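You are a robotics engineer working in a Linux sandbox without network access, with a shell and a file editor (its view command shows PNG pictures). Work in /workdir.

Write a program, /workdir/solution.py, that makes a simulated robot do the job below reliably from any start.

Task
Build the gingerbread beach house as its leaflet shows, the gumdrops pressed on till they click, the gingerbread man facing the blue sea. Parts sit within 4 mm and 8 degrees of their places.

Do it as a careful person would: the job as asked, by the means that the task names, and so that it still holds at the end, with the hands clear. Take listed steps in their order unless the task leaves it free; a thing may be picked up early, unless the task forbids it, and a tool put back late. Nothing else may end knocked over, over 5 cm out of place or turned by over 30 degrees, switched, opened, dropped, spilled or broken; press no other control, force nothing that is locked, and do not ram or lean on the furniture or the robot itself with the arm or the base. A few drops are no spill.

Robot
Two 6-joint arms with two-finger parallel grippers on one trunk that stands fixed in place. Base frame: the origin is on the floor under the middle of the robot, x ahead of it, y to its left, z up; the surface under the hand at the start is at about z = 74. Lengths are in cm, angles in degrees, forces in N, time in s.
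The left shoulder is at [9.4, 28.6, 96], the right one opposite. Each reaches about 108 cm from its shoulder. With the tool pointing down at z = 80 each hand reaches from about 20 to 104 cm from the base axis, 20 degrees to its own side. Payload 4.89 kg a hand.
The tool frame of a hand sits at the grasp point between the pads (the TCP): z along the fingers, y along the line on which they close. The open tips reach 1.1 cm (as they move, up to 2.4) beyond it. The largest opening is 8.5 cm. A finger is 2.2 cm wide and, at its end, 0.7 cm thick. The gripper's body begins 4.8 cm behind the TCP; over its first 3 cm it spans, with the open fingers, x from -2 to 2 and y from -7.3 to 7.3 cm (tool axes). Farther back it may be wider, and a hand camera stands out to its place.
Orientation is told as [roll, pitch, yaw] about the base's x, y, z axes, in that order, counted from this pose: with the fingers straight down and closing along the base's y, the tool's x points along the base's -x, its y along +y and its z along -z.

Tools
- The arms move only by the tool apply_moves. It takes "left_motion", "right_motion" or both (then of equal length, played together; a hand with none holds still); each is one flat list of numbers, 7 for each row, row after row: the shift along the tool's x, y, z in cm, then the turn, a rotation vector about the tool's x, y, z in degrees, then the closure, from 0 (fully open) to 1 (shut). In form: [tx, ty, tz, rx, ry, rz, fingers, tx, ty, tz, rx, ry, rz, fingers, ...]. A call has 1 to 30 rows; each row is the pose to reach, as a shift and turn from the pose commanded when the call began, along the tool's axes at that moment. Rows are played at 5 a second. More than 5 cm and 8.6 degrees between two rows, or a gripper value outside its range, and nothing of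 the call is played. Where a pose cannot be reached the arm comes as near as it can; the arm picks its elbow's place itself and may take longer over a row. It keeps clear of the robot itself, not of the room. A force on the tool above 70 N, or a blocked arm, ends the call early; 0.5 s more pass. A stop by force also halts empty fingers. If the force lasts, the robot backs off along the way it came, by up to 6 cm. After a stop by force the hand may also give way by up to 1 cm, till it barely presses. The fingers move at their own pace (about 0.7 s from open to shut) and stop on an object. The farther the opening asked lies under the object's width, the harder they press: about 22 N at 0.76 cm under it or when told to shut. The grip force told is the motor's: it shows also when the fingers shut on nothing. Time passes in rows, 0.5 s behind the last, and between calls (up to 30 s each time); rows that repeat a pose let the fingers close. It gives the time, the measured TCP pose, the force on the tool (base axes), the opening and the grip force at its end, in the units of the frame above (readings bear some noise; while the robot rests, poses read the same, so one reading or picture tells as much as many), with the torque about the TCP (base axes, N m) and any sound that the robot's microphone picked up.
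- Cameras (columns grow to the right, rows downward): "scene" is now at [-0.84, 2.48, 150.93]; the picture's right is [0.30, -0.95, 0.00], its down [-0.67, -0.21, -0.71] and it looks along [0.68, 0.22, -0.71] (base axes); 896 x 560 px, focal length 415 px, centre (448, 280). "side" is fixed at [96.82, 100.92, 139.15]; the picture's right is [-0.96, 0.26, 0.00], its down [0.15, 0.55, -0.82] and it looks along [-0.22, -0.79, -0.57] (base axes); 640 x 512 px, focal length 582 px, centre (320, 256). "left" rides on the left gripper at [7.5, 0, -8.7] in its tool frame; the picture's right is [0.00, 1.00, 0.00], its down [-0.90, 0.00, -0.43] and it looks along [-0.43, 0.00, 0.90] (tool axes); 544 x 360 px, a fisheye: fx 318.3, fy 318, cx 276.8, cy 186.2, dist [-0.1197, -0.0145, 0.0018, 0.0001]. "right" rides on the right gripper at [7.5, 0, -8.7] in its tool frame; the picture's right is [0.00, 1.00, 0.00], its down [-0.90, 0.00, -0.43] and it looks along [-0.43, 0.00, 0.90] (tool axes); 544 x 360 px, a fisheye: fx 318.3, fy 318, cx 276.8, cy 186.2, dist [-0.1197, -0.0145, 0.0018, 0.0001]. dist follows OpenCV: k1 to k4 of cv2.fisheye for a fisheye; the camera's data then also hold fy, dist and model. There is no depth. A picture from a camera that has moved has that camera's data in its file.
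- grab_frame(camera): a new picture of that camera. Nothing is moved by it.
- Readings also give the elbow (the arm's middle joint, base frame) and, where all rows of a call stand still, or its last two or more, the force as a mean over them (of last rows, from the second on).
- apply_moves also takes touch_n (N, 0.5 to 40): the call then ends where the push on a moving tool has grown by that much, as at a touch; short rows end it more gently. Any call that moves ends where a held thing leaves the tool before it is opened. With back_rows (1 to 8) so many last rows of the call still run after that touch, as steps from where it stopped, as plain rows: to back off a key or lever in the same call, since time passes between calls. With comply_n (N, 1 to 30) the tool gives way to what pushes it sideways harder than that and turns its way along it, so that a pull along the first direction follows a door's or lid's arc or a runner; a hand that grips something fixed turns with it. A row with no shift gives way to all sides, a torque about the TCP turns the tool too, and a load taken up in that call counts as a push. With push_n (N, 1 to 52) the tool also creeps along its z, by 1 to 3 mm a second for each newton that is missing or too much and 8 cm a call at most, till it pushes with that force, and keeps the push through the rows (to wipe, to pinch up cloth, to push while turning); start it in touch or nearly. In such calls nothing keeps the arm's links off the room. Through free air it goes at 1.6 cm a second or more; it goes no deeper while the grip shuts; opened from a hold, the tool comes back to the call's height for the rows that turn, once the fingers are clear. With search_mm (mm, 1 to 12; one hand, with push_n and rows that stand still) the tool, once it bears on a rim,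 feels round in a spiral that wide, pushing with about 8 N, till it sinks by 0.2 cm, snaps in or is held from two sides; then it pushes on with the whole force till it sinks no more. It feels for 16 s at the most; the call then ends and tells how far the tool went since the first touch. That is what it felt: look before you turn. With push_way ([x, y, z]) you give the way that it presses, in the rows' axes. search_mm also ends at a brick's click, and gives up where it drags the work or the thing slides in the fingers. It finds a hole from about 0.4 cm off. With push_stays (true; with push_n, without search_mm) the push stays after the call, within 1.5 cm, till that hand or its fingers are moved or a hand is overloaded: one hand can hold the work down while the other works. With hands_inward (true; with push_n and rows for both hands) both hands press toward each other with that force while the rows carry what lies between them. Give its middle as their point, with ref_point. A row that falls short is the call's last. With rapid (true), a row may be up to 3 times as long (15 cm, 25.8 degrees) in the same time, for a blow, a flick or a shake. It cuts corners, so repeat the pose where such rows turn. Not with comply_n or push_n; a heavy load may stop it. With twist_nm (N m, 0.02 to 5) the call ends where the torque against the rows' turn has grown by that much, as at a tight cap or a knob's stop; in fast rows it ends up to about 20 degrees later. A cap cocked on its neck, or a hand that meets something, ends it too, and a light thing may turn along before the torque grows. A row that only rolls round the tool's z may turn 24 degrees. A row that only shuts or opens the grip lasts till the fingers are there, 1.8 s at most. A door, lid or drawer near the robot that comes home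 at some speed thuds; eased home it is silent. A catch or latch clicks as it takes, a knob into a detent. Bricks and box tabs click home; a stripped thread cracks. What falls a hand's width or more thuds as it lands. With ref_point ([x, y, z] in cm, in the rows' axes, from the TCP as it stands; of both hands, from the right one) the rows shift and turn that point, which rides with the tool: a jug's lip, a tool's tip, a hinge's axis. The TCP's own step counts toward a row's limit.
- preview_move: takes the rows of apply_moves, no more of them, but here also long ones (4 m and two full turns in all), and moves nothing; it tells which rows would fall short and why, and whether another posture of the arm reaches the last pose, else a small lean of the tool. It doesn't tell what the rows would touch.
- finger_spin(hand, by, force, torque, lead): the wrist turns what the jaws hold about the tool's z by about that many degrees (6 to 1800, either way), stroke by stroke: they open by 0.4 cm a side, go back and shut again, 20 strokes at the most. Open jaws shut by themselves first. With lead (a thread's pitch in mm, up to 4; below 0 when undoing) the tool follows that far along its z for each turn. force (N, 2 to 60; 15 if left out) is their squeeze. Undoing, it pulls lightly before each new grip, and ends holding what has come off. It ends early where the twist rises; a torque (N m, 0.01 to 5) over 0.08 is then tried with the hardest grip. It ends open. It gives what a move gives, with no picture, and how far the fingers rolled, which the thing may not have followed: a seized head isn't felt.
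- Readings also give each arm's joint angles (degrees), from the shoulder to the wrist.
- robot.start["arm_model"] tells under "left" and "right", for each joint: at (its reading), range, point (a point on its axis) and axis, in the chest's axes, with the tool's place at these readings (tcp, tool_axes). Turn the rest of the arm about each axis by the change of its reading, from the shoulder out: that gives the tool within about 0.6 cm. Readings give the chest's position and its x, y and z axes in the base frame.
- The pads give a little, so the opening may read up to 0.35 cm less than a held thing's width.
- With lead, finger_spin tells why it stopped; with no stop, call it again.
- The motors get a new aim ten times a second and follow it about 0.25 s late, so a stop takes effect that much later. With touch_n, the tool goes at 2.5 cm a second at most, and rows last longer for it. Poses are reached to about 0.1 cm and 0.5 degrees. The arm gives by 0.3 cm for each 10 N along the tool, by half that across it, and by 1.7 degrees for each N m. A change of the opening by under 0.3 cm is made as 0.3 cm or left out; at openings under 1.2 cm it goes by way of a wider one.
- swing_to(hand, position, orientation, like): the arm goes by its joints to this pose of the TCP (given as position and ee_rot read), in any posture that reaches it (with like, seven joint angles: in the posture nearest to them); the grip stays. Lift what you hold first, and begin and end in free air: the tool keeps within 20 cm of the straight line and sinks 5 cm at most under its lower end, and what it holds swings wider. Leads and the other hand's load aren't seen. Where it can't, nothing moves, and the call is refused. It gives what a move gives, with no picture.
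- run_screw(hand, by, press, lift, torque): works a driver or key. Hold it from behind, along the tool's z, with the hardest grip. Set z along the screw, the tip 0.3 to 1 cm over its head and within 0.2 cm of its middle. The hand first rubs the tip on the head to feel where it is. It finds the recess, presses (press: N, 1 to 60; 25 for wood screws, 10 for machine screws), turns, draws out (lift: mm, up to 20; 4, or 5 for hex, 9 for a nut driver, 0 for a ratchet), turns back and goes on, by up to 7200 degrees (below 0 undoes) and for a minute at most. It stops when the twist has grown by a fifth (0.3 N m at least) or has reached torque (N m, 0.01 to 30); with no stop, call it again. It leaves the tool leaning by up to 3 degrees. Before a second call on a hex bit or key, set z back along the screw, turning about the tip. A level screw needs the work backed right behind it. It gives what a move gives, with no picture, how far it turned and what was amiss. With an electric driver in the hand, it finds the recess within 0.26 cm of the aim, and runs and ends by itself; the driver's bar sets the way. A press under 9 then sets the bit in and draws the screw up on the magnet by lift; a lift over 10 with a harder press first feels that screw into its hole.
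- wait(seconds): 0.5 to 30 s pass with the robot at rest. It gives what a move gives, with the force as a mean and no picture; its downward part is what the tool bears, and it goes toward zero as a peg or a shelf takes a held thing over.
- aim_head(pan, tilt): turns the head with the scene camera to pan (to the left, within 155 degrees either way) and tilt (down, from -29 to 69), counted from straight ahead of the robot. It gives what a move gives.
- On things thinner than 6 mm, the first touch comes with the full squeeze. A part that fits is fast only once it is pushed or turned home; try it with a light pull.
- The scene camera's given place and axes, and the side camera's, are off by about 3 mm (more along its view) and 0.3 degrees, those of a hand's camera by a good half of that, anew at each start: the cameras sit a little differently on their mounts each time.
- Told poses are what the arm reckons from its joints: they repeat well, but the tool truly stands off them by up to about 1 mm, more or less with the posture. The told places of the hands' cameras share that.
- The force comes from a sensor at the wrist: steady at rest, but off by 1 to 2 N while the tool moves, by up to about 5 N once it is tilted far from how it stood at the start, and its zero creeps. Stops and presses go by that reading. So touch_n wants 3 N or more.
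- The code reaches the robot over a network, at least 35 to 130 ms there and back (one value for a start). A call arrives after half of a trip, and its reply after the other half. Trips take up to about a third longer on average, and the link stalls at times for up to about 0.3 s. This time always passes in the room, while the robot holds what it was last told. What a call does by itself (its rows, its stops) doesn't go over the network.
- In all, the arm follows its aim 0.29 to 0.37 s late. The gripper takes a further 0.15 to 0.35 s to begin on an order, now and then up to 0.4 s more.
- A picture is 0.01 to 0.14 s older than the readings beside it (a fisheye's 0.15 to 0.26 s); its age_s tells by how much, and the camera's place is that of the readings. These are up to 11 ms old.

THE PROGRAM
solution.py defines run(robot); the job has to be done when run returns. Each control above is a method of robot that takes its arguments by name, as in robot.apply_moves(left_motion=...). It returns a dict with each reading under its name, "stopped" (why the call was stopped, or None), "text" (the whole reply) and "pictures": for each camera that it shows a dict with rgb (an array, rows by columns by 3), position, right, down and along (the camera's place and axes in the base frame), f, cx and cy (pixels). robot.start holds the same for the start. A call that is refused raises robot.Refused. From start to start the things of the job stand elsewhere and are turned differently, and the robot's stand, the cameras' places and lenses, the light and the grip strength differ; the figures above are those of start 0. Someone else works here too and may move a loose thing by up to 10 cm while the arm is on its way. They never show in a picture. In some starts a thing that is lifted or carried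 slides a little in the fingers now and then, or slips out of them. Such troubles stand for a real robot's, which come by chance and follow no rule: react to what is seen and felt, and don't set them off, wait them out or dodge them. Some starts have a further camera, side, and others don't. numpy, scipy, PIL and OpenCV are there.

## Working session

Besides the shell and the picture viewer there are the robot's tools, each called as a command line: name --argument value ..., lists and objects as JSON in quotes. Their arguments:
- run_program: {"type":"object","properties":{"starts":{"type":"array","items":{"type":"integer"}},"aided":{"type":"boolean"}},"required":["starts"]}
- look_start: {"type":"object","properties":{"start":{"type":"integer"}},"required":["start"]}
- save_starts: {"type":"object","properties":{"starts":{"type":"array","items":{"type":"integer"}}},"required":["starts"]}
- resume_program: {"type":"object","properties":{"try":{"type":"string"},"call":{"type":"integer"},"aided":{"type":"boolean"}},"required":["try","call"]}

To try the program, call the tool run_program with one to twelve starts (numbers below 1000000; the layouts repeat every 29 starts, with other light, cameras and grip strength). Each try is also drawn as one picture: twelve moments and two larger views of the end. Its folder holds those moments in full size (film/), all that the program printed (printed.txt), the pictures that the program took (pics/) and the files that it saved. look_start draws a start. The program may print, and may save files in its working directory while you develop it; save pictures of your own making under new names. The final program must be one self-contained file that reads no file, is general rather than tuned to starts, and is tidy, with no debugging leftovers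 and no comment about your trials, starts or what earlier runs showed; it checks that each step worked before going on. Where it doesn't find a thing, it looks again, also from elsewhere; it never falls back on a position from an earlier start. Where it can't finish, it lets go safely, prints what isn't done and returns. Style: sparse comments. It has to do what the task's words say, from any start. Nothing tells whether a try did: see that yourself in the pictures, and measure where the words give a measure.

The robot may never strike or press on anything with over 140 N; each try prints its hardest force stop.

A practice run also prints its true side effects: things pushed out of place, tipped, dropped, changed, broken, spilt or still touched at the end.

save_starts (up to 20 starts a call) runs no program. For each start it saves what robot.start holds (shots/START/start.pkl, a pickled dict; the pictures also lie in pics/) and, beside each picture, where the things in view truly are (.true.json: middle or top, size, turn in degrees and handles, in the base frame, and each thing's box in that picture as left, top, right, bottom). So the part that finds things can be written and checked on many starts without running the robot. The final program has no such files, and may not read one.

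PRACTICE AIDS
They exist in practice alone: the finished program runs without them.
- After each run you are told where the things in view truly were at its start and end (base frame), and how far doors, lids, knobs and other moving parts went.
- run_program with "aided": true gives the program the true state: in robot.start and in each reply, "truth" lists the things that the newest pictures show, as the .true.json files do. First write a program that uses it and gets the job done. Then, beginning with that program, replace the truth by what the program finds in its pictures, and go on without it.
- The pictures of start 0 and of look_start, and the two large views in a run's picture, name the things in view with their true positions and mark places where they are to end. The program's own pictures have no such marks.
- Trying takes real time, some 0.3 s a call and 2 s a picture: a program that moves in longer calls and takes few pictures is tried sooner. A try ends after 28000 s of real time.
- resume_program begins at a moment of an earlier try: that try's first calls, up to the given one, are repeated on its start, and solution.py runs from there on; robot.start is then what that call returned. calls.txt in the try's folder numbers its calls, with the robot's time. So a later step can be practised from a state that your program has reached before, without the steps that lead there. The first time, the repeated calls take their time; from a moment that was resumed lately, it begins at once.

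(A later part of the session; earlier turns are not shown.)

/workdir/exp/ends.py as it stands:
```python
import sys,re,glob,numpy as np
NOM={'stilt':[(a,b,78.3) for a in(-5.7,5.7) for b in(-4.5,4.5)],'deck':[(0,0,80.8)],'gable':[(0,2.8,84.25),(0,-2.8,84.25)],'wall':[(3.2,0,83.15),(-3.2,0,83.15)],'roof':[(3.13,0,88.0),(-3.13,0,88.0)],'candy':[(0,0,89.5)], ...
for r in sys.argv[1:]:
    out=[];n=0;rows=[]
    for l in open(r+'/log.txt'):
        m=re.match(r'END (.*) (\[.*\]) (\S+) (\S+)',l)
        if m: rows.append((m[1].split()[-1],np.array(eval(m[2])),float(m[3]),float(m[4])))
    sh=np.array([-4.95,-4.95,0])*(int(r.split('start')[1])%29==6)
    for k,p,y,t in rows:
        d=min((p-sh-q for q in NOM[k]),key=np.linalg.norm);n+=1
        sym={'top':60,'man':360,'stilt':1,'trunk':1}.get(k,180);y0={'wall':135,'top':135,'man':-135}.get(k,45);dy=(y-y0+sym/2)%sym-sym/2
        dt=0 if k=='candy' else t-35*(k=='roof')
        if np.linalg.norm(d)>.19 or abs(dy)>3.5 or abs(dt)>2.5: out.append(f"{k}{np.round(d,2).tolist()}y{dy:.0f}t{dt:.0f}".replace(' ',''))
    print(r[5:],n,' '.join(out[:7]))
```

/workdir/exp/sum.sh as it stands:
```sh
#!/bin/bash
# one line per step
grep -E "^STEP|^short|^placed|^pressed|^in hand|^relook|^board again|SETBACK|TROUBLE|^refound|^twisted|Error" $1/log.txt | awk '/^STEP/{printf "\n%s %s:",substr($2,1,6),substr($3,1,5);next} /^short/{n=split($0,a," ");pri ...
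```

run_program --starts '[267,268,269,270,271,272]' --aided true

```text
start 267: the program ran to its end; ended at 10123 s after 5428 calls; force stops 0; side effects: none; picture: runs/044_start267/film.png
truly, at the start (base frame, cm): candy stilt middle [59.9, 29.9, 77.9], turned -135.0 degrees; candy stilt middle [56.5, 26.5, 77.9], turned -135.0 degrees; candy stilt middle [53.1, 23.1, 77.9], turned -135.0 degrees; candy stilt middle [49.7, 19.7, 77.9], turned -135.0 degrees; gingerbread deck middle [106.3, 43.6, 76.0], turned -135.0 degrees; gingerbread gable middle [100.5, 51.5, 79.8], turned -135.0 degrees; gingerbread wall middle [94.0, 58.1, 77.6], turned -135.0 degrees; gingerbread roof middle [81.9, 47.4, 75.8], turned -135.0 degrees; gingerbread gable middle [97.2, 54.8, 79.8], turned -135.0 degrees; gingerbread wall middle [90.7, 61.3, 77.6], turned -135.0 degrees; gingerbread roof middle [71.0, 45.3, 75.8], turned -45.0 degrees; ridge candy middle [87.1, 52.6, 76.2], turned -135.0 degrees; palm trunk middle [61.3, 10.1, 81.6], turned -135.0 degrees; palm top middle [69.4, 10.0, 75.6], turned 149.0 degrees; cookie surfboard middle [62.6, 23.0, 78.6], turned -135.0 degrees; gingerbread man middle [56.4, 16.8, 78.3], turned -135.0 degrees
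truly, at the end (base frame, cm): candy stilt middle [96.7, 29.3, 78.3], turned -132.0 degrees; candy stilt middle [90.3, 35.6, 78.3], turned -133.0 degrees; candy stilt middle [88.7, 21.2, 78.3], turned -133.0 degrees; candy stilt middle [82.3, 27.5, 78.3], turned -121.0 degrees; gingerbread deck middle [89.5, 28.4, 80.8], turned -135.0 degrees; gingerbread gable middle [69.4, 32.0, 75.2], turned -15.0 degrees; gingerbread wall middle [94.0, 58.0, 77.6], turned -135.0 degrees; gingerbread roof middle [83.5, 50.0, 75.8], turned -134.0 degrees; gingerbread gable middle [91.6, 26.5, 84.2], turned -135.0 degrees; gingerbread wall middle [90.8, 61.3, 77.6], turned -135.0 degrees; gingerbread roof middle [71.0, 45.2, 75.8], turned -45.0 degrees; ridge candy middle [87.1, 52.6, 76.2], turned -135.0 degrees; palm trunk middle [60.1, 2.9, 74.6], turned 54.0 degrees; palm top middle [69.4, 10.0, 75.6], turned 149.0 degrees; cookie surfboard middle [62.5, 23.0, 78.7], turned -135.0 degrees; gingerbread man middle [56.4, 16.8, 78.3], turned -136.0 degrees
Trying again: the stilt left the fingers.
Trying again: the gable left the fingers.
Trying again: the fingers missed the gable.
Trying again: the fingers missed the gable.
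Trying again: the fingers missed the gable.
Trying again: the fingers missed the gable.
Trying again: the gable did not go into its place.
Trying again: the gable did not go into its place.
Trying again: the gable did not go into its place.
Trying again: the gable did not go into its place.
Trying again: the palm trunk did not go into its place.
Trying again: the palm trunk did not go into its place.
Trying again: the palm trunk did not go into its place.
Trying again: the palm trunk did not go into its place.
Trying again: the palm trunk did not go into its place.
Trying again: the palm trunk did not go into its place.
Trying again: the palm trunk did not go into its place.
Trying again: the palm trunk did not go into its place.
Trying again: the palm trunk did not go into its place.
Trying again: the palm trunk did not go into its place.
Trying again: the gingerbread man left the fingers.
Trying again: the gingerbread man did not go into its place.
Trying again: the gingerbread man did not go into its place.
Trying again: the gingerbread man did not go into its place.
Trying again: the gingerbread man did not go into its place.
Trying again: the gingerbread man did not go into its place.
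Trying again: the gingerbread man did not go into its place.
Trying again: the gingerbread man did not go into its place.
Trying again: the gingerbread man did not go into its place.
Trying again: the gingerbread man did not go into its place.
Trying again: the gingerbread man did not go into its place.
Trying again: the gingerbread man did not go into its place.
Trying again: the gingerbread man did not go into its place.
Trying again: the surfboard left the fingers.
Trying again: the surfboard did not go into its place.
Trying again: the surfboard does not sit in its place.
Trying again: the surfboard did not go into its place.
Trying again: the surfboard did not go into its place.
Trying again: the surfboard does not sit in its place.
Trying again: the surfboard did not go into its place.
Trying again: the surfboard does not sit in its place.
Trying again: the surfboard did not go into its place.
Trying again: the surfboard did not go into its place.
The beach house is built.

start 268: the program ran to its end; ended at 2155 s after 1263 calls; force stops 0; side effects: none; picture: runs/044_start268/film.png
truly, at the start (base frame, cm): candy stilt middle [59.9, 22.8, 77.9], turned -135.0 degrees; candy stilt middle [56.5, 19.4, 77.9], turned -135.0 degrees; candy stilt middle [53.1, 16.1, 77.9], turned -135.0 degrees; candy stilt middle [49.7, 12.7, 77.9], turned -135.0 degrees; gingerbread deck middle [106.3, 36.5, 76.0], turned -135.0 degrees; gingerbread gable middle [100.5, 44.5, 79.8], turned -135.0 degrees; gingerbread wall middle [94.0, 51.0, 77.6], turned -135.0 degrees; gingerbread roof middle [81.9, 40.3, 75.8], turned -135.0 degrees; gingerbread gable middle [97.2, 47.7, 79.8], turned -135.0 degrees; gingerbread wall middle [90.7, 54.2,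 77.6], turned -135.0 degrees; gingerbread roof middle [75.4, 33.8, 75.8], turned -135.0 degrees; ridge candy middle [87.1, 45.5, 76.2], turned -135.0 degrees; palm trunk middle [61.3, 3.0, 81.6], turned -135.0 degrees; palm top middle [68.0, 9.8, 75.6], turned -135.0 degrees; cookie surfboard middle [62.6, 15.9, 78.6], turned -135.0 degrees; gingerbread man middle [56.4, 9.8, 78.3], turned -135.0 degrees
truly, at the end (base frame, cm): candy stilt middle [89.7, 15.1, 78.3], turned -136.0 degrees; candy stilt middle [91.4, 29.6, 78.3], turned -135.0 degrees; candy stilt middle [83.3, 21.5, 78.3], turned 137.0 degrees; candy stilt middle [97.8, 23.2, 78.3], turned -121.0 degrees; gingerbread deck middle [90.6, 22.3, 80.8], turned -135.0 degrees; gingerbread gable middle [92.6, 20.3, 84.2], turned -136.0 degrees; gingerbread wall middle [88.3, 20.1, 83.1], turned 135.0 degrees; gingerbread roof middle [88.4, 20.2, 88.0], turned -135.0 degrees; gingerbread gable middle [88.6, 24.3, 84.2], turned 44.0 degrees; gingerbread wall middle [93.0, 24.5, 83.1], turned 135.0 degrees; gingerbread roof middle [92.7, 24.7, 88.0], turned -135.0 degrees; ridge candy middle [90.6, 22.4, 89.5], turned -135.0 degrees; palm trunk middle [83.5, 11.6, 82.0], turned -120.0 degrees; palm top middle [83.5, 11.6, 88.2], turned -106.0 degrees; cookie surfboard middle [79.0, 20.3, 79.0], turned -135.0 degrees; gingerbread man middle [77.9, 16.0, 78.6], turned -135.0 degrees
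Trying again: the stilt left the fingers.
Trying again: the gable left the fingers.
Trying again: the wall left the fingers.
Trying again: the wall does not sit in its place.
Trying again: the gingerbread man left the fingers.
Trying again: the surfboard left the fingers.
The beach house is built.

start 269: the program ran to its end; ended at 2273 s after 1262 calls; force stops 0; side effects: none; picture: runs/044_start269/film.png
truly, at the start (base frame, cm): candy stilt middle [59.9, 22.8, 77.9], turned -135.0 degrees; candy stilt middle [56.5, 19.4, 77.9], turned -135.0 degrees; candy stilt middle [53.1, 16.1, 77.9], turned -135.0 degrees; candy stilt middle [49.7, 12.7, 77.9], turned -135.0 degrees; gingerbread deck middle [108.3, 34.5, 76.0], turned 74.0 degrees; gingerbread gable middle [100.5, 44.5, 79.8], turned -135.0 degrees; gingerbread wall middle [94.0, 51.0, 77.6], turned -135.0 degrees; gingerbread roof middle [81.9, 40.3, 75.8], turned -135.0 degrees; gingerbread gable middle [97.2, 47.7, 79.8], turned -135.0 degrees; gingerbread wall middle [90.7, 54.2, 77.6], turned -135.0 degrees; gingerbread roof middle [73.2, 30.1, 75.8], turned 122.0 degrees; ridge candy middle [87.1, 45.5, 76.2], turned -135.0 degrees; palm trunk middle [61.3, 3.0, 81.6], turned -135.0 degrees; palm top middle [66.8, -0.8, 75.6], turned 7.0 degrees; cookie surfboard middle [62.6, 15.9, 78.6], turned -135.0 degrees; gingerbread man middle [56.4, 9.8, 78.3], turned -135.0 degrees
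truly, at the end (base frame, cm): candy stilt middle [97.8, 23.2, 78.3], turned -134.0 degrees; candy stilt middle [91.4, 29.6, 78.3], turned -134.0 degrees; candy stilt middle [83.3, 21.5, 78.3], turned -120.0 degrees; candy stilt middle [89.7, 15.1, 78.3], turned -102.0 degrees; gingerbread deck middle [90.5, 22.3, 80.8], turned 45.0 degrees; gingerbread gable middle [88.5, 24.3, 84.2], turned -135.0 degrees; gingerbread wall middle [92.9, 24.6, 83.1], turned 135.0 degrees; gingerbread roof middle [92.7, 24.5, 88.0], turned -135.0 degrees; gingerbread gable middle [92.5, 20.3, 84.2], turned -135.0 degrees; gingerbread wall middle [92.1, 42.4, 76.0], turned -156.0 degrees; gingerbread roof middle [88.3, 20.1, 88.0], turned -135.0 degrees; ridge candy middle [90.5, 22.3, 89.5], turned -135.0 degrees; palm trunk middle [83.5, 11.6, 82.0], turned -121.0 degrees; palm top middle [83.4, 11.6, 88.2], turned 14.0 degrees; cookie surfboard middle [78.9, 20.3, 79.0], turned 45.0 degrees; gingerbread man middle [78.0, 16.0, 78.6], turned -135.0 degrees
Trying again: the stilt left the fingers.
Trying again: the fingers missed the red gumdrop.
Trying again: the gable left the fingers.
Trying again: the wall left the fingers.
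Trying again: the gingerbread man left the fingers.
Trying again: the surfboard left the fingers.
The beach house is built.

start 270: the program ran to its end; ended at 2169 s after 1471 calls; force stops 0; side effects: none; picture: runs/044_start270/film.png
truly, at the start (base frame, cm): candy stilt middle [59.9, 22.8, 77.9], turned -135.0 degrees; candy stilt middle [56.5, 19.4, 77.9], turned -135.0 degrees; candy stilt middle [53.1, 16.1, 77.9], turned -135.0 degrees; candy stilt middle [49.7, 12.7, 77.9], turned -135.0 degrees; gingerbread deck middle [106.3, 36.5, 76.0], turned -135.0 degrees; gingerbread gable middle [100.5, 44.5, 79.8], turned -135.0 degrees; gingerbread wall middle [94.0, 51.0, 77.6], turned -135.0 degrees; gingerbread roof middle [83.3, 40.3, 75.8], turned 32.0 degrees; gingerbread gable middle [97.2, 47.7, 79.8], turned -135.0 degrees; gingerbread wall middle [90.7, 54.2, 77.6], turned -135.0 degrees; gingerbread roof middle [75.4, 33.8, 75.8], turned -135.0 degrees; ridge candy middle [87.1, 45.5, 76.2], turned -135.0 degrees; palm trunk middle [61.3, 3.0, 81.6], turned -135.0 degrees; palm top middle [67.2, 0.9, 75.6], turned 58.0 degrees; cookie surfboard middle [62.6, 15.9, 78.6], turned -135.0 degrees; gingerbread man middle [56.4, 9.8, 78.3], turned -135.0 degrees
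truly, at the end (base frame, cm): candy stilt middle [89.7, 15.2, 78.3], turned -150.0 degrees; candy stilt middle [91.4, 29.6, 78.3], turned -135.0 degrees; candy stilt middle [70.0, 6.9, 75.6], turned 65.0 degrees; candy stilt middle [97.7, 23.1, 78.3], turned -120.0 degrees; gingerbread deck middle [106.3, 36.5, 76.0], turned -135.0 degrees; gingerbread gable middle [100.5, 44.5, 79.8], turned -135.0 degrees; gingerbread wall middle [94.0, 51.0, 77.6], turned -135.0 degrees; gingerbread roof middle [83.3, 40.3, 75.8], turned 32.0 degrees; gingerbread gable middle [97.2, 47.7, 79.8], turned -135.0 degrees; gingerbread wall middle [90.7, 54.2, 77.6], turned -135.0 degrees; gingerbread roof middle [75.4, 33.8, 75.8], turned -135.0 degrees; ridge candy middle [87.1, 45.5, 76.2], turned -135.0 degrees; palm trunk middle [61.3, 3.0, 81.6], turned -135.0 degrees; palm top middle [67.2, 0.9, 75.6], turned 58.0 degrees; cookie surfboard middle [62.6, 15.9, 78.6], turned -135.0 degrees; gingerbread man middle [56.4, 9.8, 78.3], turned -135.0 degrees
Trying again: the stilt left the fingers.
Stopped: the stilt would not go into its place.
Not done: stilt, deck, green gumdrop, red gumdrop, green gumdrop, red gumdrop, gable, gable, wall, wall, roof, roof, ridge, palm trunk, palm top, gingerbread man, surfboard.

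start 271: the program ran to its end; ended at 2982 s after 1799 calls; force stops 0; side effects: none; picture: runs/044_start271/film.png
truly, at the start (base frame, cm): candy stilt middle [59.9, 22.8, 77.9], turned -135.0 degrees; candy stilt middle [56.5, 19.4, 77.9], turned -135.0 degrees; candy stilt middle [53.1, 16.1, 77.9], turned -135.0 degrees; candy stilt middle [49.7, 12.7, 77.9], turned -135.0 degrees; gingerbread deck middle [106.3, 36.5, 76.0], turned -135.0 degrees; gingerbread gable middle [100.5, 44.5, 79.8], turned -135.0 degrees; gingerbread wall middle [94.0, 51.0, 77.6], turned -135.0 degrees; gingerbread roof middle [81.2, 42.9, 75.8], turned -117.0 degrees; gingerbread gable middle [97.2, 47.7, 79.8], turned -135.0 degrees; gingerbread wall middle [90.7, 54.2, 77.6], turned -135.0 degrees; gingerbread roof middle [66.8, 29.4, 75.8], turned 90.0 degrees; ridge candy middle [87.1, 45.5, 76.2], turned -135.0 degrees; palm trunk middle [61.3, 3.0, 81.6], turned -135.0 degrees; palm top middle [66.3, 10.0, 75.6], turned 146.0 degrees; cookie surfboard middle [62.6, 15.9, 78.6], turned -135.0 degrees; gingerbread man middle [56.4, 9.8, 78.3], turned -135.0 degrees
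truly, at the end (base frame, cm): candy stilt middle [83.3, 21.5, 78.3], turned -121.0 degrees; candy stilt middle [89.7, 15.2, 78.3], turned -167.0 degrees; candy stilt middle [97.8, 23.2, 78.3], turned -120.0 degrees; candy stilt middle [91.4, 29.6, 78.3], turned -141.0 degrees; gingerbread deck middle [90.5, 22.4, 80.8], turned -135.0 degrees; gingerbread gable middle [88.5, 24.4, 84.2], turned -135.0 degrees; gingerbread wall middle [88.2, 20.2, 83.1], turned 135.0 degrees; gingerbread roof middle [92.7, 24.7, 88.0], turned -135.0 degrees; gingerbread gable middle [92.5, 20.5, 84.2], turned -135.0 degrees; gingerbread wall middle [92.8, 24.8, 83.1], turned 135.0 degrees; gingerbread roof middle [88.3, 20.3, 88.0], turned 45.0 degrees; ridge candy middle [90.6, 22.4, 89.5], turned -135.0 degrees; palm trunk middle [83.4, 11.6, 82.0], turned -127.0 degrees; palm top middle [83.4, 11.7, 88.2], turned 136.0 degrees; cookie surfboard middle [78.9, 20.4, 79.0], turned -135.0 degrees; gingerbread man middle [77.9, 15.9, 78.6], turned -135.0 degrees
Trying again: the stilt left the fingers.
Trying again: the gable left the fingers.
Trying again: the wall left the fingers.
Trying again: the wall left the fingers.
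Trying again: the wall left the fingers.
Trying again: the wall left the fingers.
Trying again: the gingerbread man left the fingers.
Trying again: the gingerbread man left the fingers.
Trying again: the fingers missed the gingerbread man.
Trying again: the surfboard left the fingers.
The beach house is built.

start 272: the program ran to its end; ended at 2818 s after 1671 calls; force stops 0; side effects: none; picture: runs/044_start272/film.png
truly, at the start (base frame, cm): candy stilt middle [59.9, 22.8, 77.9], turned -135.0 degrees; candy stilt middle [56.5, 19.4, 77.9], turned -135.0 degrees; candy stilt middle [53.1, 16.1, 77.9], turned -135.0 degrees; candy stilt middle [49.7, 12.7, 77.9], turned -135.0 degrees; gingerbread deck middle [108.7, 39.1, 76.0], turned -52.0 degrees; gingerbread gable middle [100.5, 44.5, 79.8], turned -135.0 degrees; gingerbread wall middle [94.0, 51.0, 77.6], turned -135.0 degrees; gingerbread roof middle [81.9, 40.3, 75.8], turned -135.0 degrees; gingerbread gable middle [97.2, 47.7, 79.8], turned -135.0 degrees; gingerbread wall middle [90.7, 54.2, 77.6], turned -135.0 degrees; gingerbread roof middle [71.6, 37.0, 75.8], turned -114.0 degrees; ridge candy middle [87.1, 45.5, 76.2], turned -135.0 degrees; palm trunk middle [61.3, 3.0, 81.6], turned -135.0 degrees; palm top middle [71.3, 8.3, 75.6], turned -14.0 degrees; cookie surfboard middle [62.6, 15.9, 78.6], turned -135.0 degrees; gingerbread man middle [56.4, 9.8, 78.3], turned -135.0 degrees
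truly, at the end (base frame, cm): candy stilt middle [89.7, 15.1, 78.3], turned -136.0 degrees; candy stilt middle [91.4, 29.6, 78.3], turned -135.0 degrees; candy stilt middle [83.3, 21.5, 78.3], turned -65.0 degrees; candy stilt middle [97.8, 23.2, 78.3], turned -120.0 degrees; gingerbread deck middle [90.6, 22.3, 80.8], turned -135.0 degrees; gingerbread gable middle [88.5, 24.3, 84.2], turned -135.0 degrees; gingerbread wall middle [88.3, 20.1, 83.1], turned 136.0 degrees; gingerbread roof middle [92.7, 24.6, 88.0], turned -134.0 degrees; gingerbread gable middle [92.6, 20.4, 84.2], turned -135.0 degrees; gingerbread wall middle [92.8, 24.6, 83.1], turned 136.0 degrees; gingerbread roof middle [88.4, 20.1, 88.0], turned -134.0 degrees; ridge candy middle [90.6, 22.3, 89.5], turned -134.0 degrees; palm trunk middle [83.5, 11.6, 82.0], turned -120.0 degrees; palm top middle [83.4, 11.7, 88.2], turned 15.0 degrees; cookie surfboard middle [79.0, 20.3, 79.0], turned -135.0 degrees; gingerbread man middle [78.0, 16.0, 78.6], turned -135.0 degrees
Trying again: the stilt left the fingers.
Trying again: the gable left the fingers.
Trying again: the wall left the fingers.
Trying again: the gingerbread man left the fingers.
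Trying again: the surfboard is not where it was.
Trying again: the surfboard left the fingers.
Trying again: the surfboard left the fingers.
Trying again: the gingerbread man does not sit in its place.
The beach house is built.
```

```bash
cd /workdir && ls runs | tail -7 && python3 exp/ends.py runs/044*; exp/sum.sh runs/044_start267 | head -24 | cut -c1-330
```

```text
043_start262
044_start267
044_start268
044_start269
044_start270
044_start271
044_start272
044_start267 16 stilt[1.35,-0.1,0.0]y0t0 stilt[1.42,-0.08,0.0]y0t0 stilt[1.34,-0.03,0.0]y0t0 stilt[1.41,-0.01,0.0]y0t0 deck[1.38,-0.06,0.0]y0t0 gable[13.05,-14.02,-9.05]y-60t90 wall[-19.53,-17.81,-5.55]y-90t0
044_start268 16 wall[-0.09,0.23,-0.05]y0t0
044_start269 16 wall[-12.11,-13.07,-7.15]y69t105
044_start270 16 stilt[19.72,0.91,-2.7]y0t90 deck[-21.18,1.15,-4.8]y0t0 gable[-22.73,-5.81,-4.45]y0t0 wall[-19.53,-17.81,-5.55]y-90t0 roof[-4.47,-17.81,-12.2]y-13t-35 gable[-22.66,-10.41,-4.45]y0t0 wall[-19.46,-22.4,-5.55]y-90t0
044_start271 16 wall[-0.16,-0.13,-0.05]y0t0
044_start272 16 

stilt 0.34: R0.9/0.91/0.85 | SETBACK the stilt left the fingers | refound stilt 0.87 [10.83,-17.71,77.82] -0.31 0.0
stilt 0.35: R0.92/0.92/0.87 s1.48 s-0.04 P0.78[0.03,0.08,-0.09]
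stilt 0.04: R0.93/0.94/0.82 s1.52 s0.98 s0.01 P0.83[-0.03,0.02,-0.09]
stilt 0.05: R0.91/0.93/0.81 s1.47 s0.98 s0.03 P0.85[-0.02,0.02,-0.09]
stilt 0.02: R0.91/0.93/0.82 s1.48 s-0.03 P0.88[-0.01,0.02,-0.06]
deck 4.64: R0.85/0.92/0.64 H0.86[0.08,0.02,0.2][-0.11,0.17,0.26] s1.87 s0.84 p-0.08 P0.78[0.0,0.05,0.01]
green gumdr: R0.94/0.95/0.84 s0.89 s-0.08 p0.02snap
red gumdr: R0.94/0.93/0.91 s0.94 s-0.11 p0.03snap
green gumdr: R0.92/1.0/0.82 s0.87 s-0.12 p0.0snap
red gumdr: R0.9/0.92/0.87 s0.95 s-0.12 p-0.01snap
gable 0.83: R0.83/0.85/0.77 s1.17 s-0.09 P0.86[-0.1,0.02,-0.17]
gable 1.42: R0.86/0.92/0.78 | SETBACK the gable left the fingers | refound gable 0.73 [-25.41,3.21,75.24] 26.6 90.09 | refound roof 0.73 [-19.97,-15.18,75.91] 135.32 0.45
rearra gable: R0.81/0.81/0.73 | SETBACK the fingers missed the gable | refound gable 0.37 [-25.54,3.32,75.26] -154.32 89.99
rearra gable: R0.81/0.85/0.37 | SETBACK the fingers missed the gable | refound gable 0.18 [-25.5,3.39,75.25] -154.94 90.14
rearra gable: R0.78/0.79/0.18 | SETBACK the fingers missed the gable | refound gable 0.09 [-25.41,3.38,75.23] 23.83 90.13
rearra gable: R0.81/0.83/0.09 | SETBACK the fingers missed the gable | refound gable 0.05 [-25.59,3.44,75.22] -156.55 90.06
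rearra gable: R0.84/0.83/0.05 s0.35 s0.2
rearra gable: R0.75/0.78/0.05
gable 0.44: R0.67/0.79/0.3 s1.23 s0.91 s0.88 s0.9 s0.9 s0.87 s0.92 s0.92 s0.92 s0.92 s0.91 s0.9 s0.92 s0.91 s0.9 s0.92 s0.91 s0.92 s0.91 s0.91 s0.96 s0.93 | SETBACK the gable did not go into its place s0.34 s-0.16 | refound gable 0.69 [-0.29,-15.34,75.53] 15.74 85.51
rearra gable: R0.72/0.75/0.69
gable 0.44: R0.66/0.79/0.3 s1.22 s0.75 s0.71 s0.75 s0.74 s0.72 s0.72 s0.74 s0.71 s0.71 s0.73 s0.71 s0.7 s0.7 s0.7 s0.69 s0.67 s0.68 s0.66 s0.65 s0.68 s0.66 | SETBACK the gable did not go into its place s0.31 s-0.31 | refound gable 0.7 [-0.4,-15.54,75.53] 15.22 85.24
rearra gable: R0.73/0.75/0.7
gable 0.44: R0.67/0.8/0.3 s1.23 s0.75 s0.7 s0.72 s0.71 s0.68 s0.69 s0.69 s0.67 s0.67 s0.65 s0.69 s0.66 s0.64 s0.63 s0.63 s0.63 s0.63 s0.61 s0.6 s0.61 s0.59 | SETBACK the gable did not go into its place s0.22 s-0.3 | refound gable 0.69 [-0.41,-15.62,75.52] 14.62 85.49
```

```bash
cd /workdir && exp/sum.sh runs/044_start270 | cut -c1-260 | head -24; echo; exp/sum.sh runs/044_start269 | grep -n -E "wall" | cut -c1-400
```

```text
stilt 0.48: R0.92/0.91/0.81 s1.46 s-0.1 P0.89[0.1,-0.04,0.04]
stilt 0.05: R0.95/0.98/0.85 s1.54 s0.88 s-0.11 P0.89[-0.01,-0.01,-0.04]
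stilt 0.11: R0.93/0.93/0.85 | SETBACK the stilt left the fingers | refound stilt 0.75 [20.85,-10.57,75.57] 95.0 90.6
stilt 0.15: R0.95/0.96/0.86 s1.5 s-0.12 P0.88[-0.06,0.01,-0.1]
rearra stilt: R0.84/0.88/0.75 s0.23 s-0.04
rearra stilt: R0.84/0.9/0.75 s0.3 s0.08
rearra stilt: R0.86/0.89/0.75 s0.3 s0.12
rearra stilt: R0.87/0.91/0.75 s0.28 s0.04
rearra stilt: R0.87/0.9/0.75 s0.3 s0.12
rearra stilt: R0.86/0.87/0.75 s0.29 s0.08
rearra stilt: R0.87/0.91/0.75 s0.35 s0.02
rearra stilt: R0.83/0.87/0.75 s0.31 s0.13
rearra stilt: R0.85/0.89/0.75 s0.25 s0.11
rearra stilt: R0.88/0.94/0.75 s0.22 s0.11
rearra stilt: R0.84/0.9/0.75 s0.3 s0.12
rearra stilt: R0.85/0.9/0.75 s0.34 s0.15
rearra stilt: R0.81/0.89/0.75 s0.3 s0.19
rearra stilt: R0.79/0.82/0.75 s0.32 s0.07 | TROUBLE the stilt would not go into its place | TROUBLE the stilt would not go into its place

16:wall 1.62: R0.9/0.89/0.85 | SETBACK the wall left the fingers | refound wall 0.83 [-20.76,-3.27,76.38] -154.03 115.93
17:wall 1.72: R0.89/0.89/0.91 s6.86 s-0.05 P0.74[-0.02,-0.13,0.16] | TROUBLE the wall cannot be gripped where it lies
```

```bash
cd /workdir && r=runs/044_start267; grep -n -E "^STEP|SETBACK|DROPPED|truth" $r/log.txt | sed -n 14,50p | cut -c1-200; n=$(grep -n "STEP gable 0.44" $r/log.txt | head -1 | cut -d: -f1); sed -n "$n,$((n+62))p" $r/log.txt | grep -v "pic left" | cut -c1-190
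```

```text
385:STEP red gumdrop 0.05 [-8.53,-13.32,75.0] [15.02,0.0,0.0] [0.28,0.0,0.0] 0.0
413:STEP green gumdrop 3.75 [20.59,-7.27,74.95] [-15.09,-8.0,0.0] [0.28,-8.0,0.0] 0.0
441:STEP red gumdrop 0.24 [-22.52,-7.68,74.96] [60.22,0.0,0.0] [0.28,0.0,0.0] 0.0
469:STEP gable 0.83 [-33.13,-8.85,75.95] [44.88,-13.99,0.0] [45.28,-14.0,0.0] 0.0
495:STEP gable 1.42 [-33.14,-4.25,75.97] [44.99,-20.0,0.0] [45.28,-20.0,0.0] 0.0
507:DROPPED gable  2 12 [-12.54,0.49,93.67]
510:  truth gingerbread gable [-25.53,3.18,75.2] -153.0 90
511:  truth gingerbread gable [-10.61,7.21,84.2] -135.0 0
512:SETBACK the gable left the fingers
575:  truth gingerbread gable [-25.53,3.18,75.2] -153.0 90
599:  truth gingerbread roof [-20.15,-15.2,75.8] -134.0 0
600:  truth gingerbread roof [-7.99,-20.72,75.8] -45.0 0
662:STEP rearrange gable [-25.41,3.21,75.24] [-0.26,-15.66,75.22] [-50.0,-14.0,0.0] [-20.03,-14.12,0.13] 7.09 6.3 300
672:SETBACK the fingers missed the gable
736:  truth gingerbread gable [-25.67,3.32,75.2] -154.0 90
800:STEP rearrange gable [-25.54,3.32,75.26] [3.65,-11.15,75.22] [-150.0,26.0,0.0] [0.0,26.11,0.0] 7.41 6.16 320
811:SETBACK the fingers missed the gable
874:  truth gingerbread gable [-25.67,3.32,75.2] -155.0 90
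938:STEP rearrange gable [-25.5,3.39,75.25] [4.98,-18.37,75.22] [-30.0,-26.0,0.0] [29.98,-26.19,0.04] 9.87 6.64 330
948:SETBACK the fingers missed the gable
1012:  truth gingerbread gable [-25.53,3.32,75.2] -156.0 90
1076:STEP rearrange gable [-25.41,3.38,75.23] [-0.44,-15.69,75.22] [-50.0,-14.0,0.0] [-20.03,-14.16,0.1] 7.36 6.33 260
1086:SETBACK the fingers missed the gable
1149:  truth gingerbread gable [-25.74,3.39,75.2] -156.0 90
1213:STEP rearrange gable [-25.59,3.44,75.22] [3.75,-11.26,75.22] [-150.0,26.0,0.0] [0.03,26.0,0.07] 7.94 6.08 280
1338:STEP rearrange gable [0.73,-13.66,75.22] [27.58,-6.36,104.0] [-96.55,0.0,0.0] [115.0,45.0,0.0] 0.0 3.2 4
1360:STEP gable 0.44 [27.56,-6.31,104.03] [24.73,0.0,-0.26] [45.28,0.0,0.0] 0.0
1421:SETBACK the gable did not go into its place
1503:  truth gingerbread gable [-0.42,-15.27,75.5] -164.0 86
1558:STEP rearrange gable [-0.29,-15.34,75.53] [27.58,-6.36,104.0] [-74.29,4.49,-0.3] [115.0,45.0,0.0] 0.0 3.2 4
1579:STEP gable 0.44 [27.56,-6.34,103.99] [25.01,0.1,-0.08] [45.28,0.0,0.0] 0.0
1640:SETBACK the gable did not go into its place
1725:  truth gingerbread gable [-0.57,-15.56,75.5] 15.0 86
1780:STEP rearrange gable [-0.4,-15.54,75.53] [27.58,-6.36,104.0] [-74.8,4.76,-0.25] [115.0,45.0,0.0] 0.0 3.2 4
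1801:STEP gable 0.44 [27.64,-6.42,103.96] [25.06,0.0,0.28] [45.28,0.0,0.0] 0.0
1862:SETBACK the gable did not go into its place
1948:  truth gingerbread gable [-0.57,-15.56,75.5] -165.0 86
STEP gable 0.44 [27.56,-6.31,104.03] [24.73,0.0,-0.26] [45.28,0.0,0.0] 0.0
  #967 t1663/2585 17  [24.74,-13.8,120.01] F [0.0,0.0,0.0] w 3.53 0.1   
  #969 t1665/2589 5  [27.54,-6.37,118.02] F [-0.3,-0.5,-0.3] w 3.53 0.1   
relook 0.67 0.79 0.3 [-0.11,-0.04,-0.06] [-0.05,-0.02,-0.28]
  #971 t1667/2592 3  [27.68,-6.43,115.82] F [-0.5,-0.1,-0.1] w 1.83 0.0   
  #972 t1669/2595 9 t5 [27.56,-6.36,112.25] F [-0.6,-0.4,0.1] w 1.83 0.0   
at grasp [-0.09,-0.04,-0.04]
  #973 t1671/2598 3  [27.56,-6.38,112.25] F [-0.7,-0.4,-0.1] w 0.47 22.9   
  #974 t1672/2600 r3  [31.88,-7.94,107.41] F [0.0,0.9,-1.6] w 2.39 0.0   held [-1.62,-0.06,4.5] y-181 t0
  #975 t1675/2603 r7  [40.04,-10.97,109.75] F [-0.5,1.1,-1.7] w 2.39 0.1   held [-1.63,-0.05,13.51] y-181 t0
  #976 t1678/2607 r12  [74.25,17.78,110.1] F [-1.0,0.2,0.5] w 2.39 0.1   held [-16.21,50.02,2.71] y-156 t0
  #977 t1679/2609 4  [27.58,-6.38,116.23] F [-0.4,-0.4,-1.0] w 0.47 23.2   held [-0.19,-0.09,4.43] y-180 t0
  #978 t1683/2614 14  [-10.54,1.65,94.44] F [0.1,-0.5,-0.7] w 0.47 23.1   held [-0.12,0.01,4.54] y-180 t1
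  #980 t1685/2618 8 t6 [-10.47,1.62,90.77] F [-0.2,-0.4,-0.3] w 0.47 23.3   held [-0.08,-0.04,4.47] y-180 t0
  #981 t1687/2620 5 t4 [-10.45,1.64,89.94] F [-0.6,0.0,-0.8] w 0.47 23.1   held [-0.14,-0.07,4.44] y-180 t1
short (0, 0) 1.23 [0.01,-0.05]
  #982 t1688/2623 10 t4 [-10.5,1.51,89.62] F [-0.3,-0.2,0.6] w 0.47 22.7 TOUCH5  held [-0.19,-0.01,4.42] y-180 t0
short (0, 0) 0.91 [-0.05,0.08]
  #983 t1691/2633 10 p6c1.5 [-10.53,1.53,89.59] F [-1.0,-0.3,5.1] w 0.47 23.1   held [-0.16,0.02,4.49] y-180 t0
short pushed 0.88 [-0.01,0.08]
  #984 t1694/2642 19 t4 [-10.47,1.14,89.61] F [-0.7,-0.5,0.8] w 0.47 23.1 TOUCH13  held [-0.12,-0.01,4.51] y-179 t1
short (0, 0.5) 0.9 [-0.33,0.32]
  #985 t1697/2649 13 t4 [-10.45,1.58,89.61] F [-0.4,-0.1,0.6] w 0.47 23.0 TOUCH10  held [-0.17,0.0,4.51] y-180 t0
short (0, 0) 0.9 [-0.03,-0.01]
  #986 t1699/2658 10 p6c1.5 [-10.47,1.6,89.58] F [-1.1,-0.2,5.1] w 0.47 23.5   held [-0.15,0.02,4.48] y-180 t0
short pushed 0.87 [-0.01,-0.01]
  #987 t1702/2665 13 t4 [-10.63,1.55,89.63] F [-0.3,-0.6,0.8] w 0.47 23.0 TOUCH8  held [-0.14,-0.04,4.53] y-179 t0
short (0.13, 0) 0.92 [0.07,0.14]
  #988 t1704/2671 13 t4 [-10.35,1.67,89.63] F [-0.2,-0.3,0.2] w 0.47 23.1 TOUCH9  held [-0.1,-0.04,4.43] y-180 t1
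short (-0.13, 0) 0.92 [-0.04,-0.14]
  #989 t1706/2677 13 t4 [-10.58,1.43,89.63] F [-0.5,-0.6,0.0] w 0.47 22.8 TOUCH8  held [-0.14,-0.03,4.53] y-179 t1
short [0.07,0.12] 0.92 [-0.05,0.19]
  #990 t1709/2683 13 t4 [-10.39,1.74,89.63] F [-0.2,-0.6,0.7] w 0.47 23.4 TOUCH9  held [-0.17,-0.06,4.53] y-180 t0
short [-0.07,-0.12] 0.92 [0.04,-0.16]
  #991 t1711/2689 13 t4 [-10.42,1.51,89.62] F [0.3,-0.3,0.4] w 0.47 23.3 TOUCH8  held [-0.17,-0.07,4.52] y-179 t1
short [-0.07,0.12] 0.91 [-0.11,0.02]
  #992 t1713/2696 13 t4 [-10.53,1.68,89.61] F [-0.3,-0.1,0.5] w 0.47 23.9 TOUCH9  held [-0.17,0.02,4.51] y-180 t0
short [0.07,-0.12] 0.9 [0.09,-0.02]
  #993 t1716/2703 13 t4 [-10.77,1.65,89.63] F [-0.3,-0.1,0.3] w 0.47 23.2 TOUCH9  held [-0.18,0.0,4.43] y-179 t0
short (0.26, 0) 0.92 [0.24,0.17]
  #994 t1718/2710 13 t4 [-10.21,1.57,89.62] F [0.1,-0.7,0.8] w 0.47 23.3 TOUCH9  held [-0.17,-0.07,4.52] y-180 t1
short (-0.26, 0) 0.91 [-0.21,-0.17]
  #995 t1720/2716 13 t4 [-10.7,1.48,89.61] F [-0.4,-0.9,0.8] w 0.47 23.0 TOUCH9  held [-0.14,-0.04,4.51] y-180 t0
short [0.2,0.13] 0.9 [0.07,0.24]
  #996 t1723/2723 13 t4 [-10.32,1.73,89.63] F [-0.1,-0.5,0.4] w 0.47 23.4 TOUCH9  held [-0.16,0.0,4.53] y-179 t0
short [-0.2,-0.13] 0.92 [-0.02,-0.21]
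  #997 t1725/2729 13 t4 [-10.22,1.43,89.62] F [0.1,-0.4,0.6] w 0.47 23.4 TOUCH9  held [-0.15,-0.07,4.52] y-179 t1
short [-0.2,0.13] 0.91 [-0.3,-0.06]
  #998 t1728/2736 13 t4 [-10.75,1.75,89.63] F [-0.1,-0.8,0.5] w 0.47 22.7 TOUCH9  held [-0.16,-0.11,4.53] y-180 t0
short [0.2,-0.13] 0.92 [0.3,0.08]
  #999 t1730/2744 13 t4 [-10.44,1.32,89.62] F [0.3,-0.5,0.4] w 0.47 23.1 TOUCH9  held [-0.21,-0.03,4.52] y-180 t1
short (0, 0.24) 0.91 [-0.22,0.17]
  #1000 t1733/2750 13 t4 [-10.49,1.86,89.62] F [-0.1,-0.4,0.6] w 0.47 22.8 TOUCH9  held [-0.21,-0.07,4.52] y-180 t0
short (0, -0.24) 0.91 [0.19,-0.18]
  #1001 t1735/2757 13 t4 [-10.9,1.62,89.67] F [-0.5,-0.5,0.3] w 0.47 23.1 TOUCH9  held [-0.21,-0.07,4.57] y-180 t1
short (0.4, 0) 0.96 [0.31,0.28]
  #1002 t1737/2763 13 t4 [-10.07,1.61,89.64] F [-0.1,-0.3,0.7] w 0.47 23.4 TOUCH8  held [-0.18,-0.02,4.44] y-180 t0
short (-0.4, 0) 0.93 [-0.28,-0.3]
SETBACK the gable did not go into its place
  #1003 t1739/2766 5 t8 [-10.06,1.62,91.6] F [-1.0,-0.6,-1.3] w 0.47 23.1   held [-0.18,-0.02,4.5] y-180 t0
```

```bash
cd /workdir && r=runs/044_start267; for n in 662 800 938 1076 1213; do sed -n "$n,$((n+16))p" $r/log.txt | grep -v -E "pic left|w 8\.[45]" | cut -c1-190; done; grep -E "^stock" $r/log.txt | head -12 | tr '\n' ';'
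```

```text
STEP rearrange gable [-25.41,3.21,75.24] [-0.26,-15.66,75.22] [-50.0,-14.0,0.0] [-20.03,-14.12,0.13] 7.09 6.3 300
  #441 t815/1467 16  [-17.42,-3.28,82.37] F [0.3,0.3,-0.2] w 7.53 0.0   held [-3.77,8.61,8.4] y-103 t90
  #443 t817/1469 6  [-25.38,-2.48,80.3] F [0.1,0.9,-0.5] w 7.53 0.1   held [-4.24,0.66,6.3] y-103 t90
relook 0.81 0.81 0.73 [0.03,0.0,-0.03] [-0.09,-0.17,-0.04]
  #445 t818/1472 3  [-25.27,-1.99,78.16] F [0.2,0.3,-0.2] w 7.53 0.0   held [-4.27,0.72,4.11] y-103 t90
  #446 t820/1473 4 t5 [-25.36,-1.73,77.08] F [0.0,0.3,-0.2] w 7.53 0.1   held [-4.25,0.55,3.05] y-103 t90
at grasp [-0.03,-0.08,-0.02]
  #447 t822/1479 3  [-25.33,-1.71,77.22] F [0.0,0.1,1.6] w 5.83 0.0   held [-4.32,0.74,3.22] y-104 t90
SETBACK the fingers missed the gable
  #448 t824/1482 3  [-25.35,-1.72,77.12] F [0.2,0.5,0.6] w 7.04 0.0   held [-4.35,0.72,3.12] y-104 t90
  #449 t825/1484 4  [-25.39,-2.72,80.98] F [0.2,0.7,-0.7] w 7.07 0.0   held [-4.33,0.76,7.11] y-104 t90
SCAN 156
STEP rearrange gable [-25.54,3.32,75.26] [3.65,-11.15,75.22] [-150.0,26.0,0.0] [0.0,26.11,0.0] 7.41 6.16 320
  #544 t984/1696 30  [-29.68,-4.4,83.46] F [-0.5,0.6,-0.7] w 7.32 0.0   held [-5.3,8.49,6.62] y-4 t90
  #545 t985/1697 1  [-29.67,-4.38,83.45] F [-0.6,0.6,-0.6] w 7.32 0.1   held [-5.29,8.47,6.62] y-4 t90
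  #547 t987/1699 5  [-27.56,3.24,81.41] F [-0.2,0.3,-1.0] w 7.32 0.1   held [-4.38,0.59,4.76] y-4 t90
relook 0.81 0.85 0.37 [0.03,0.09,0.08] [0.45,-0.28,0.15]
  #549 t989/1701 3  [-28.54,3.52,79.66] F [-0.9,0.5,-0.5] w 7.32 0.0   held [-4.51,0.57,2.74] y-4 t90
  #550 t991/1703 7 t5 [-29.67,3.87,77.29] F [-0.5,0.2,-0.7] w 7.32 0.0   held [-4.52,0.48,0.09] y-4 t90
at grasp [-0.05,0.03,0.03]
  #551 t993/1708 3  [-29.67,3.85,77.24] F [-0.6,0.4,-0.4] w 5.92 0.0 stopped in row 3 (left hand): the held thing left the tool; the commanded pose is now the   held [-4.54,0.6,0.02] y-5 t90
SETBACK the fingers missed the gable
  #552 t994/1711 3  [-29.66,3.85,77.26] F [-0.3,0.6,-1.0] w 7.13 0.0   held [-4.5,0.5,0.06] y-5 t90
  #553 t996/1713 4  [-27.92,3.43,80.86] F [-0.9,0.2,-1.2] w 7.13 0.0   held [-4.5,0.49,4.09] y-5 t90
SCAN 204
STEP rearrange gable [-25.5,3.39,75.25] [4.98,-18.37,75.22] [-30.0,-26.0,0.0] [29.98,-26.19,0.04] 9.87 6.64 330
  #647 t1151/1919 14  [-19.11,7.79,88.35] F [-0.7,0.3,-0.6] w 7.84 0.0   held [4.3,-8.09,2.45] y-105 t0
  #649 t1153/1922 8  [-26.68,5.71,81.32] F [-0.4,0.8,-0.1] w 7.84 0.1   held [4.98,-0.35,4.39] y-125 t90
relook 0.78 0.79 0.18 [0.07,0.04,-0.02] [0.06,-0.52,0.2]
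  #651 t1155/1924 3  [-27.06,6.63,79.42] F [-0.9,0.1,-0.2] w 7.84 0.0   held [5.04,-0.54,2.22] y-125 t90
  #652 t1157/1926 7 t5 [-27.33,7.7,77.14] F [-0.8,1.0,-0.5] w 7.84 0.1   held [5.04,-0.45,-0.35] y-125 t90
at grasp [0.04,0.02,-0.01]
  #653 t1158/1930 3  [-27.34,7.7,77.15] F [-0.4,1.1,-0.1] w 6.23 0.3   held [5.08,-0.6,-0.36] y-126 t90
SETBACK the fingers missed the gable
  #654 t1160/1932 3  [-27.34,7.7,77.15] F [-0.4,1.0,-0.2] w 7.44 0.1   held [5.08,-0.6,-0.36] y-126 t90
  #655 t1162/1934 4  [-26.83,5.98,80.67] F [-1.1,0.4,-0.6] w 7.44 0.0   held [5.06,-0.56,3.58] y-126 t90
SCAN 252
STEP rearrange gable [-25.41,3.38,75.23] [-0.44,-15.69,75.22] [-50.0,-14.0,0.0] [-20.03,-14.16,0.1] 7.36 6.33 260
  #750 t1321/2140 16  [-17.61,-3.15,82.31] F [-0.4,0.2,-0.4] w 7.53 0.1   held [-3.86,8.44,8.3] y-106 t90
  #752 t1323/2143 6  [-25.48,-2.34,80.32] F [-0.5,0.2,-0.3] w 7.53 0.1   held [-4.22,0.54,6.34] y-106 t90
relook 0.81 0.83 0.09 [0.02,0.01,0.01] [0.02,-0.13,-0.05]
  #754 t1325/2145 3  [-25.48,-1.92,78.26] F [-1.1,0.0,-0.2] w 7.53 0.0   held [-4.35,0.54,4.2] y-106 t90
  #755 t1326/2146 4 t5 [-25.56,-1.59,77.08] F [-0.4,0.2,0.2] w 7.53 0.0   held [-4.28,0.37,3.04] y-106 t90
at grasp [-0.07,-0.08,0.0]
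  #756 t1328/2149 3  [-25.53,-1.58,77.18] F [-0.5,-0.1,1.8] w 5.95 0.8   held [-4.29,0.62,3.14] y-106 t90
SETBACK the fingers missed the gable
  #757 t1330/2151 3  [-25.55,-1.61,77.07] F [-0.4,0.2,0.4] w 7.16 0.1   held [-4.36,0.6,3.04] y-106 t90
  #758 t1331/2152 4  [-25.59,-2.54,80.93] F [-0.2,0.1,-0.3] w 7.16 0.0   held [-4.3,0.63,7.01] y-106 t90
SCAN 300
STEP rearrange gable [-25.59,3.44,75.22] [3.75,-11.26,75.22] [-150.0,26.0,0.0] [0.03,26.0,0.07] 7.94 6.08 280
  #852 t1489/2348 30  [-29.59,-4.21,83.45] F [-0.4,0.1,-1.1] w 7.32 0.1   held [-5.18,8.37,6.61] y-6 t90
  #853 t1490/2349 1  [-29.73,-4.26,83.32] F [-0.6,0.1,-0.6] w 7.32 0.1   held [-5.25,8.39,6.52] y-6 t90
  #855 t1492/2352 5  [-27.56,3.55,81.49] F [-0.7,0.3,-1.2] w 7.32 0.1   held [-4.39,0.3,4.86] y-6 t90
relook 0.84 0.83 0.05 [0.09,-0.07,0.19] [1.43,2.35,0.15]
  #857 t1493/2355 3  [-28.64,4.07,79.42] F [-1.1,0.6,-1.3] w 7.32 0.1   held [-4.47,0.26,2.57] y-5 t90
  #858 t1495/2357 6 t5 [-29.61,4.21,77.21] F [-0.9,0.4,-0.9] w 7.32 0.0   held [-4.42,0.29,0.16] y-5 t90
at grasp [0.03,-0.01,-0.02]
  #859 t1497/2361 3  [-29.59,4.23,77.29] F [-0.8,-0.6,-0.2] w 5.8 2.6   held [-4.53,0.44,0.19] y-6 t90
  #860 t1498/2367 4  [-28.35,4.0,81.02] F [4.0,4.1,0.0] w 5.8 3.6   held [-4.61,0.46,1.25] y-7 t92
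  #861 t1505/2386 29  [2.88,-15.22,81.92] F [-0.1,-0.9,0.5] w 5.8 5.6  HEARD pop held [-4.57,0.38,1.3] y-11 t90
  #863 t1507/2392 8 t6 [3.83,-16.12,78.44] F [0.4,0.0,1.3] w 5.8 5.9   held [-4.41,0.32,0.55] y-11 t87
  #864 t1509/2397 5 t4 [3.84,-16.16,77.67] F [-0.4,-0.3,0.2] w 5.8 4.7   held [-4.36,0.29,0.16] y-11 t86
short (0, 0) 0.35 [0.0,0.02]
stock deck 0.67 0.64;stock roof 0.7 0.65;stock roof 0.65 0.62;stock palm top 0.64 0.58;stock gable 0.77 0.77;stock gable 0.79 0.78;stock wall 0.87 0.85;stock wall 0.85 0.83;stock surfboard 0.76 0.72;stock palm trunk 0.74 0.71;stock gingerbread man 0.77 0.78;stock stilt 0.81 0.82;
```

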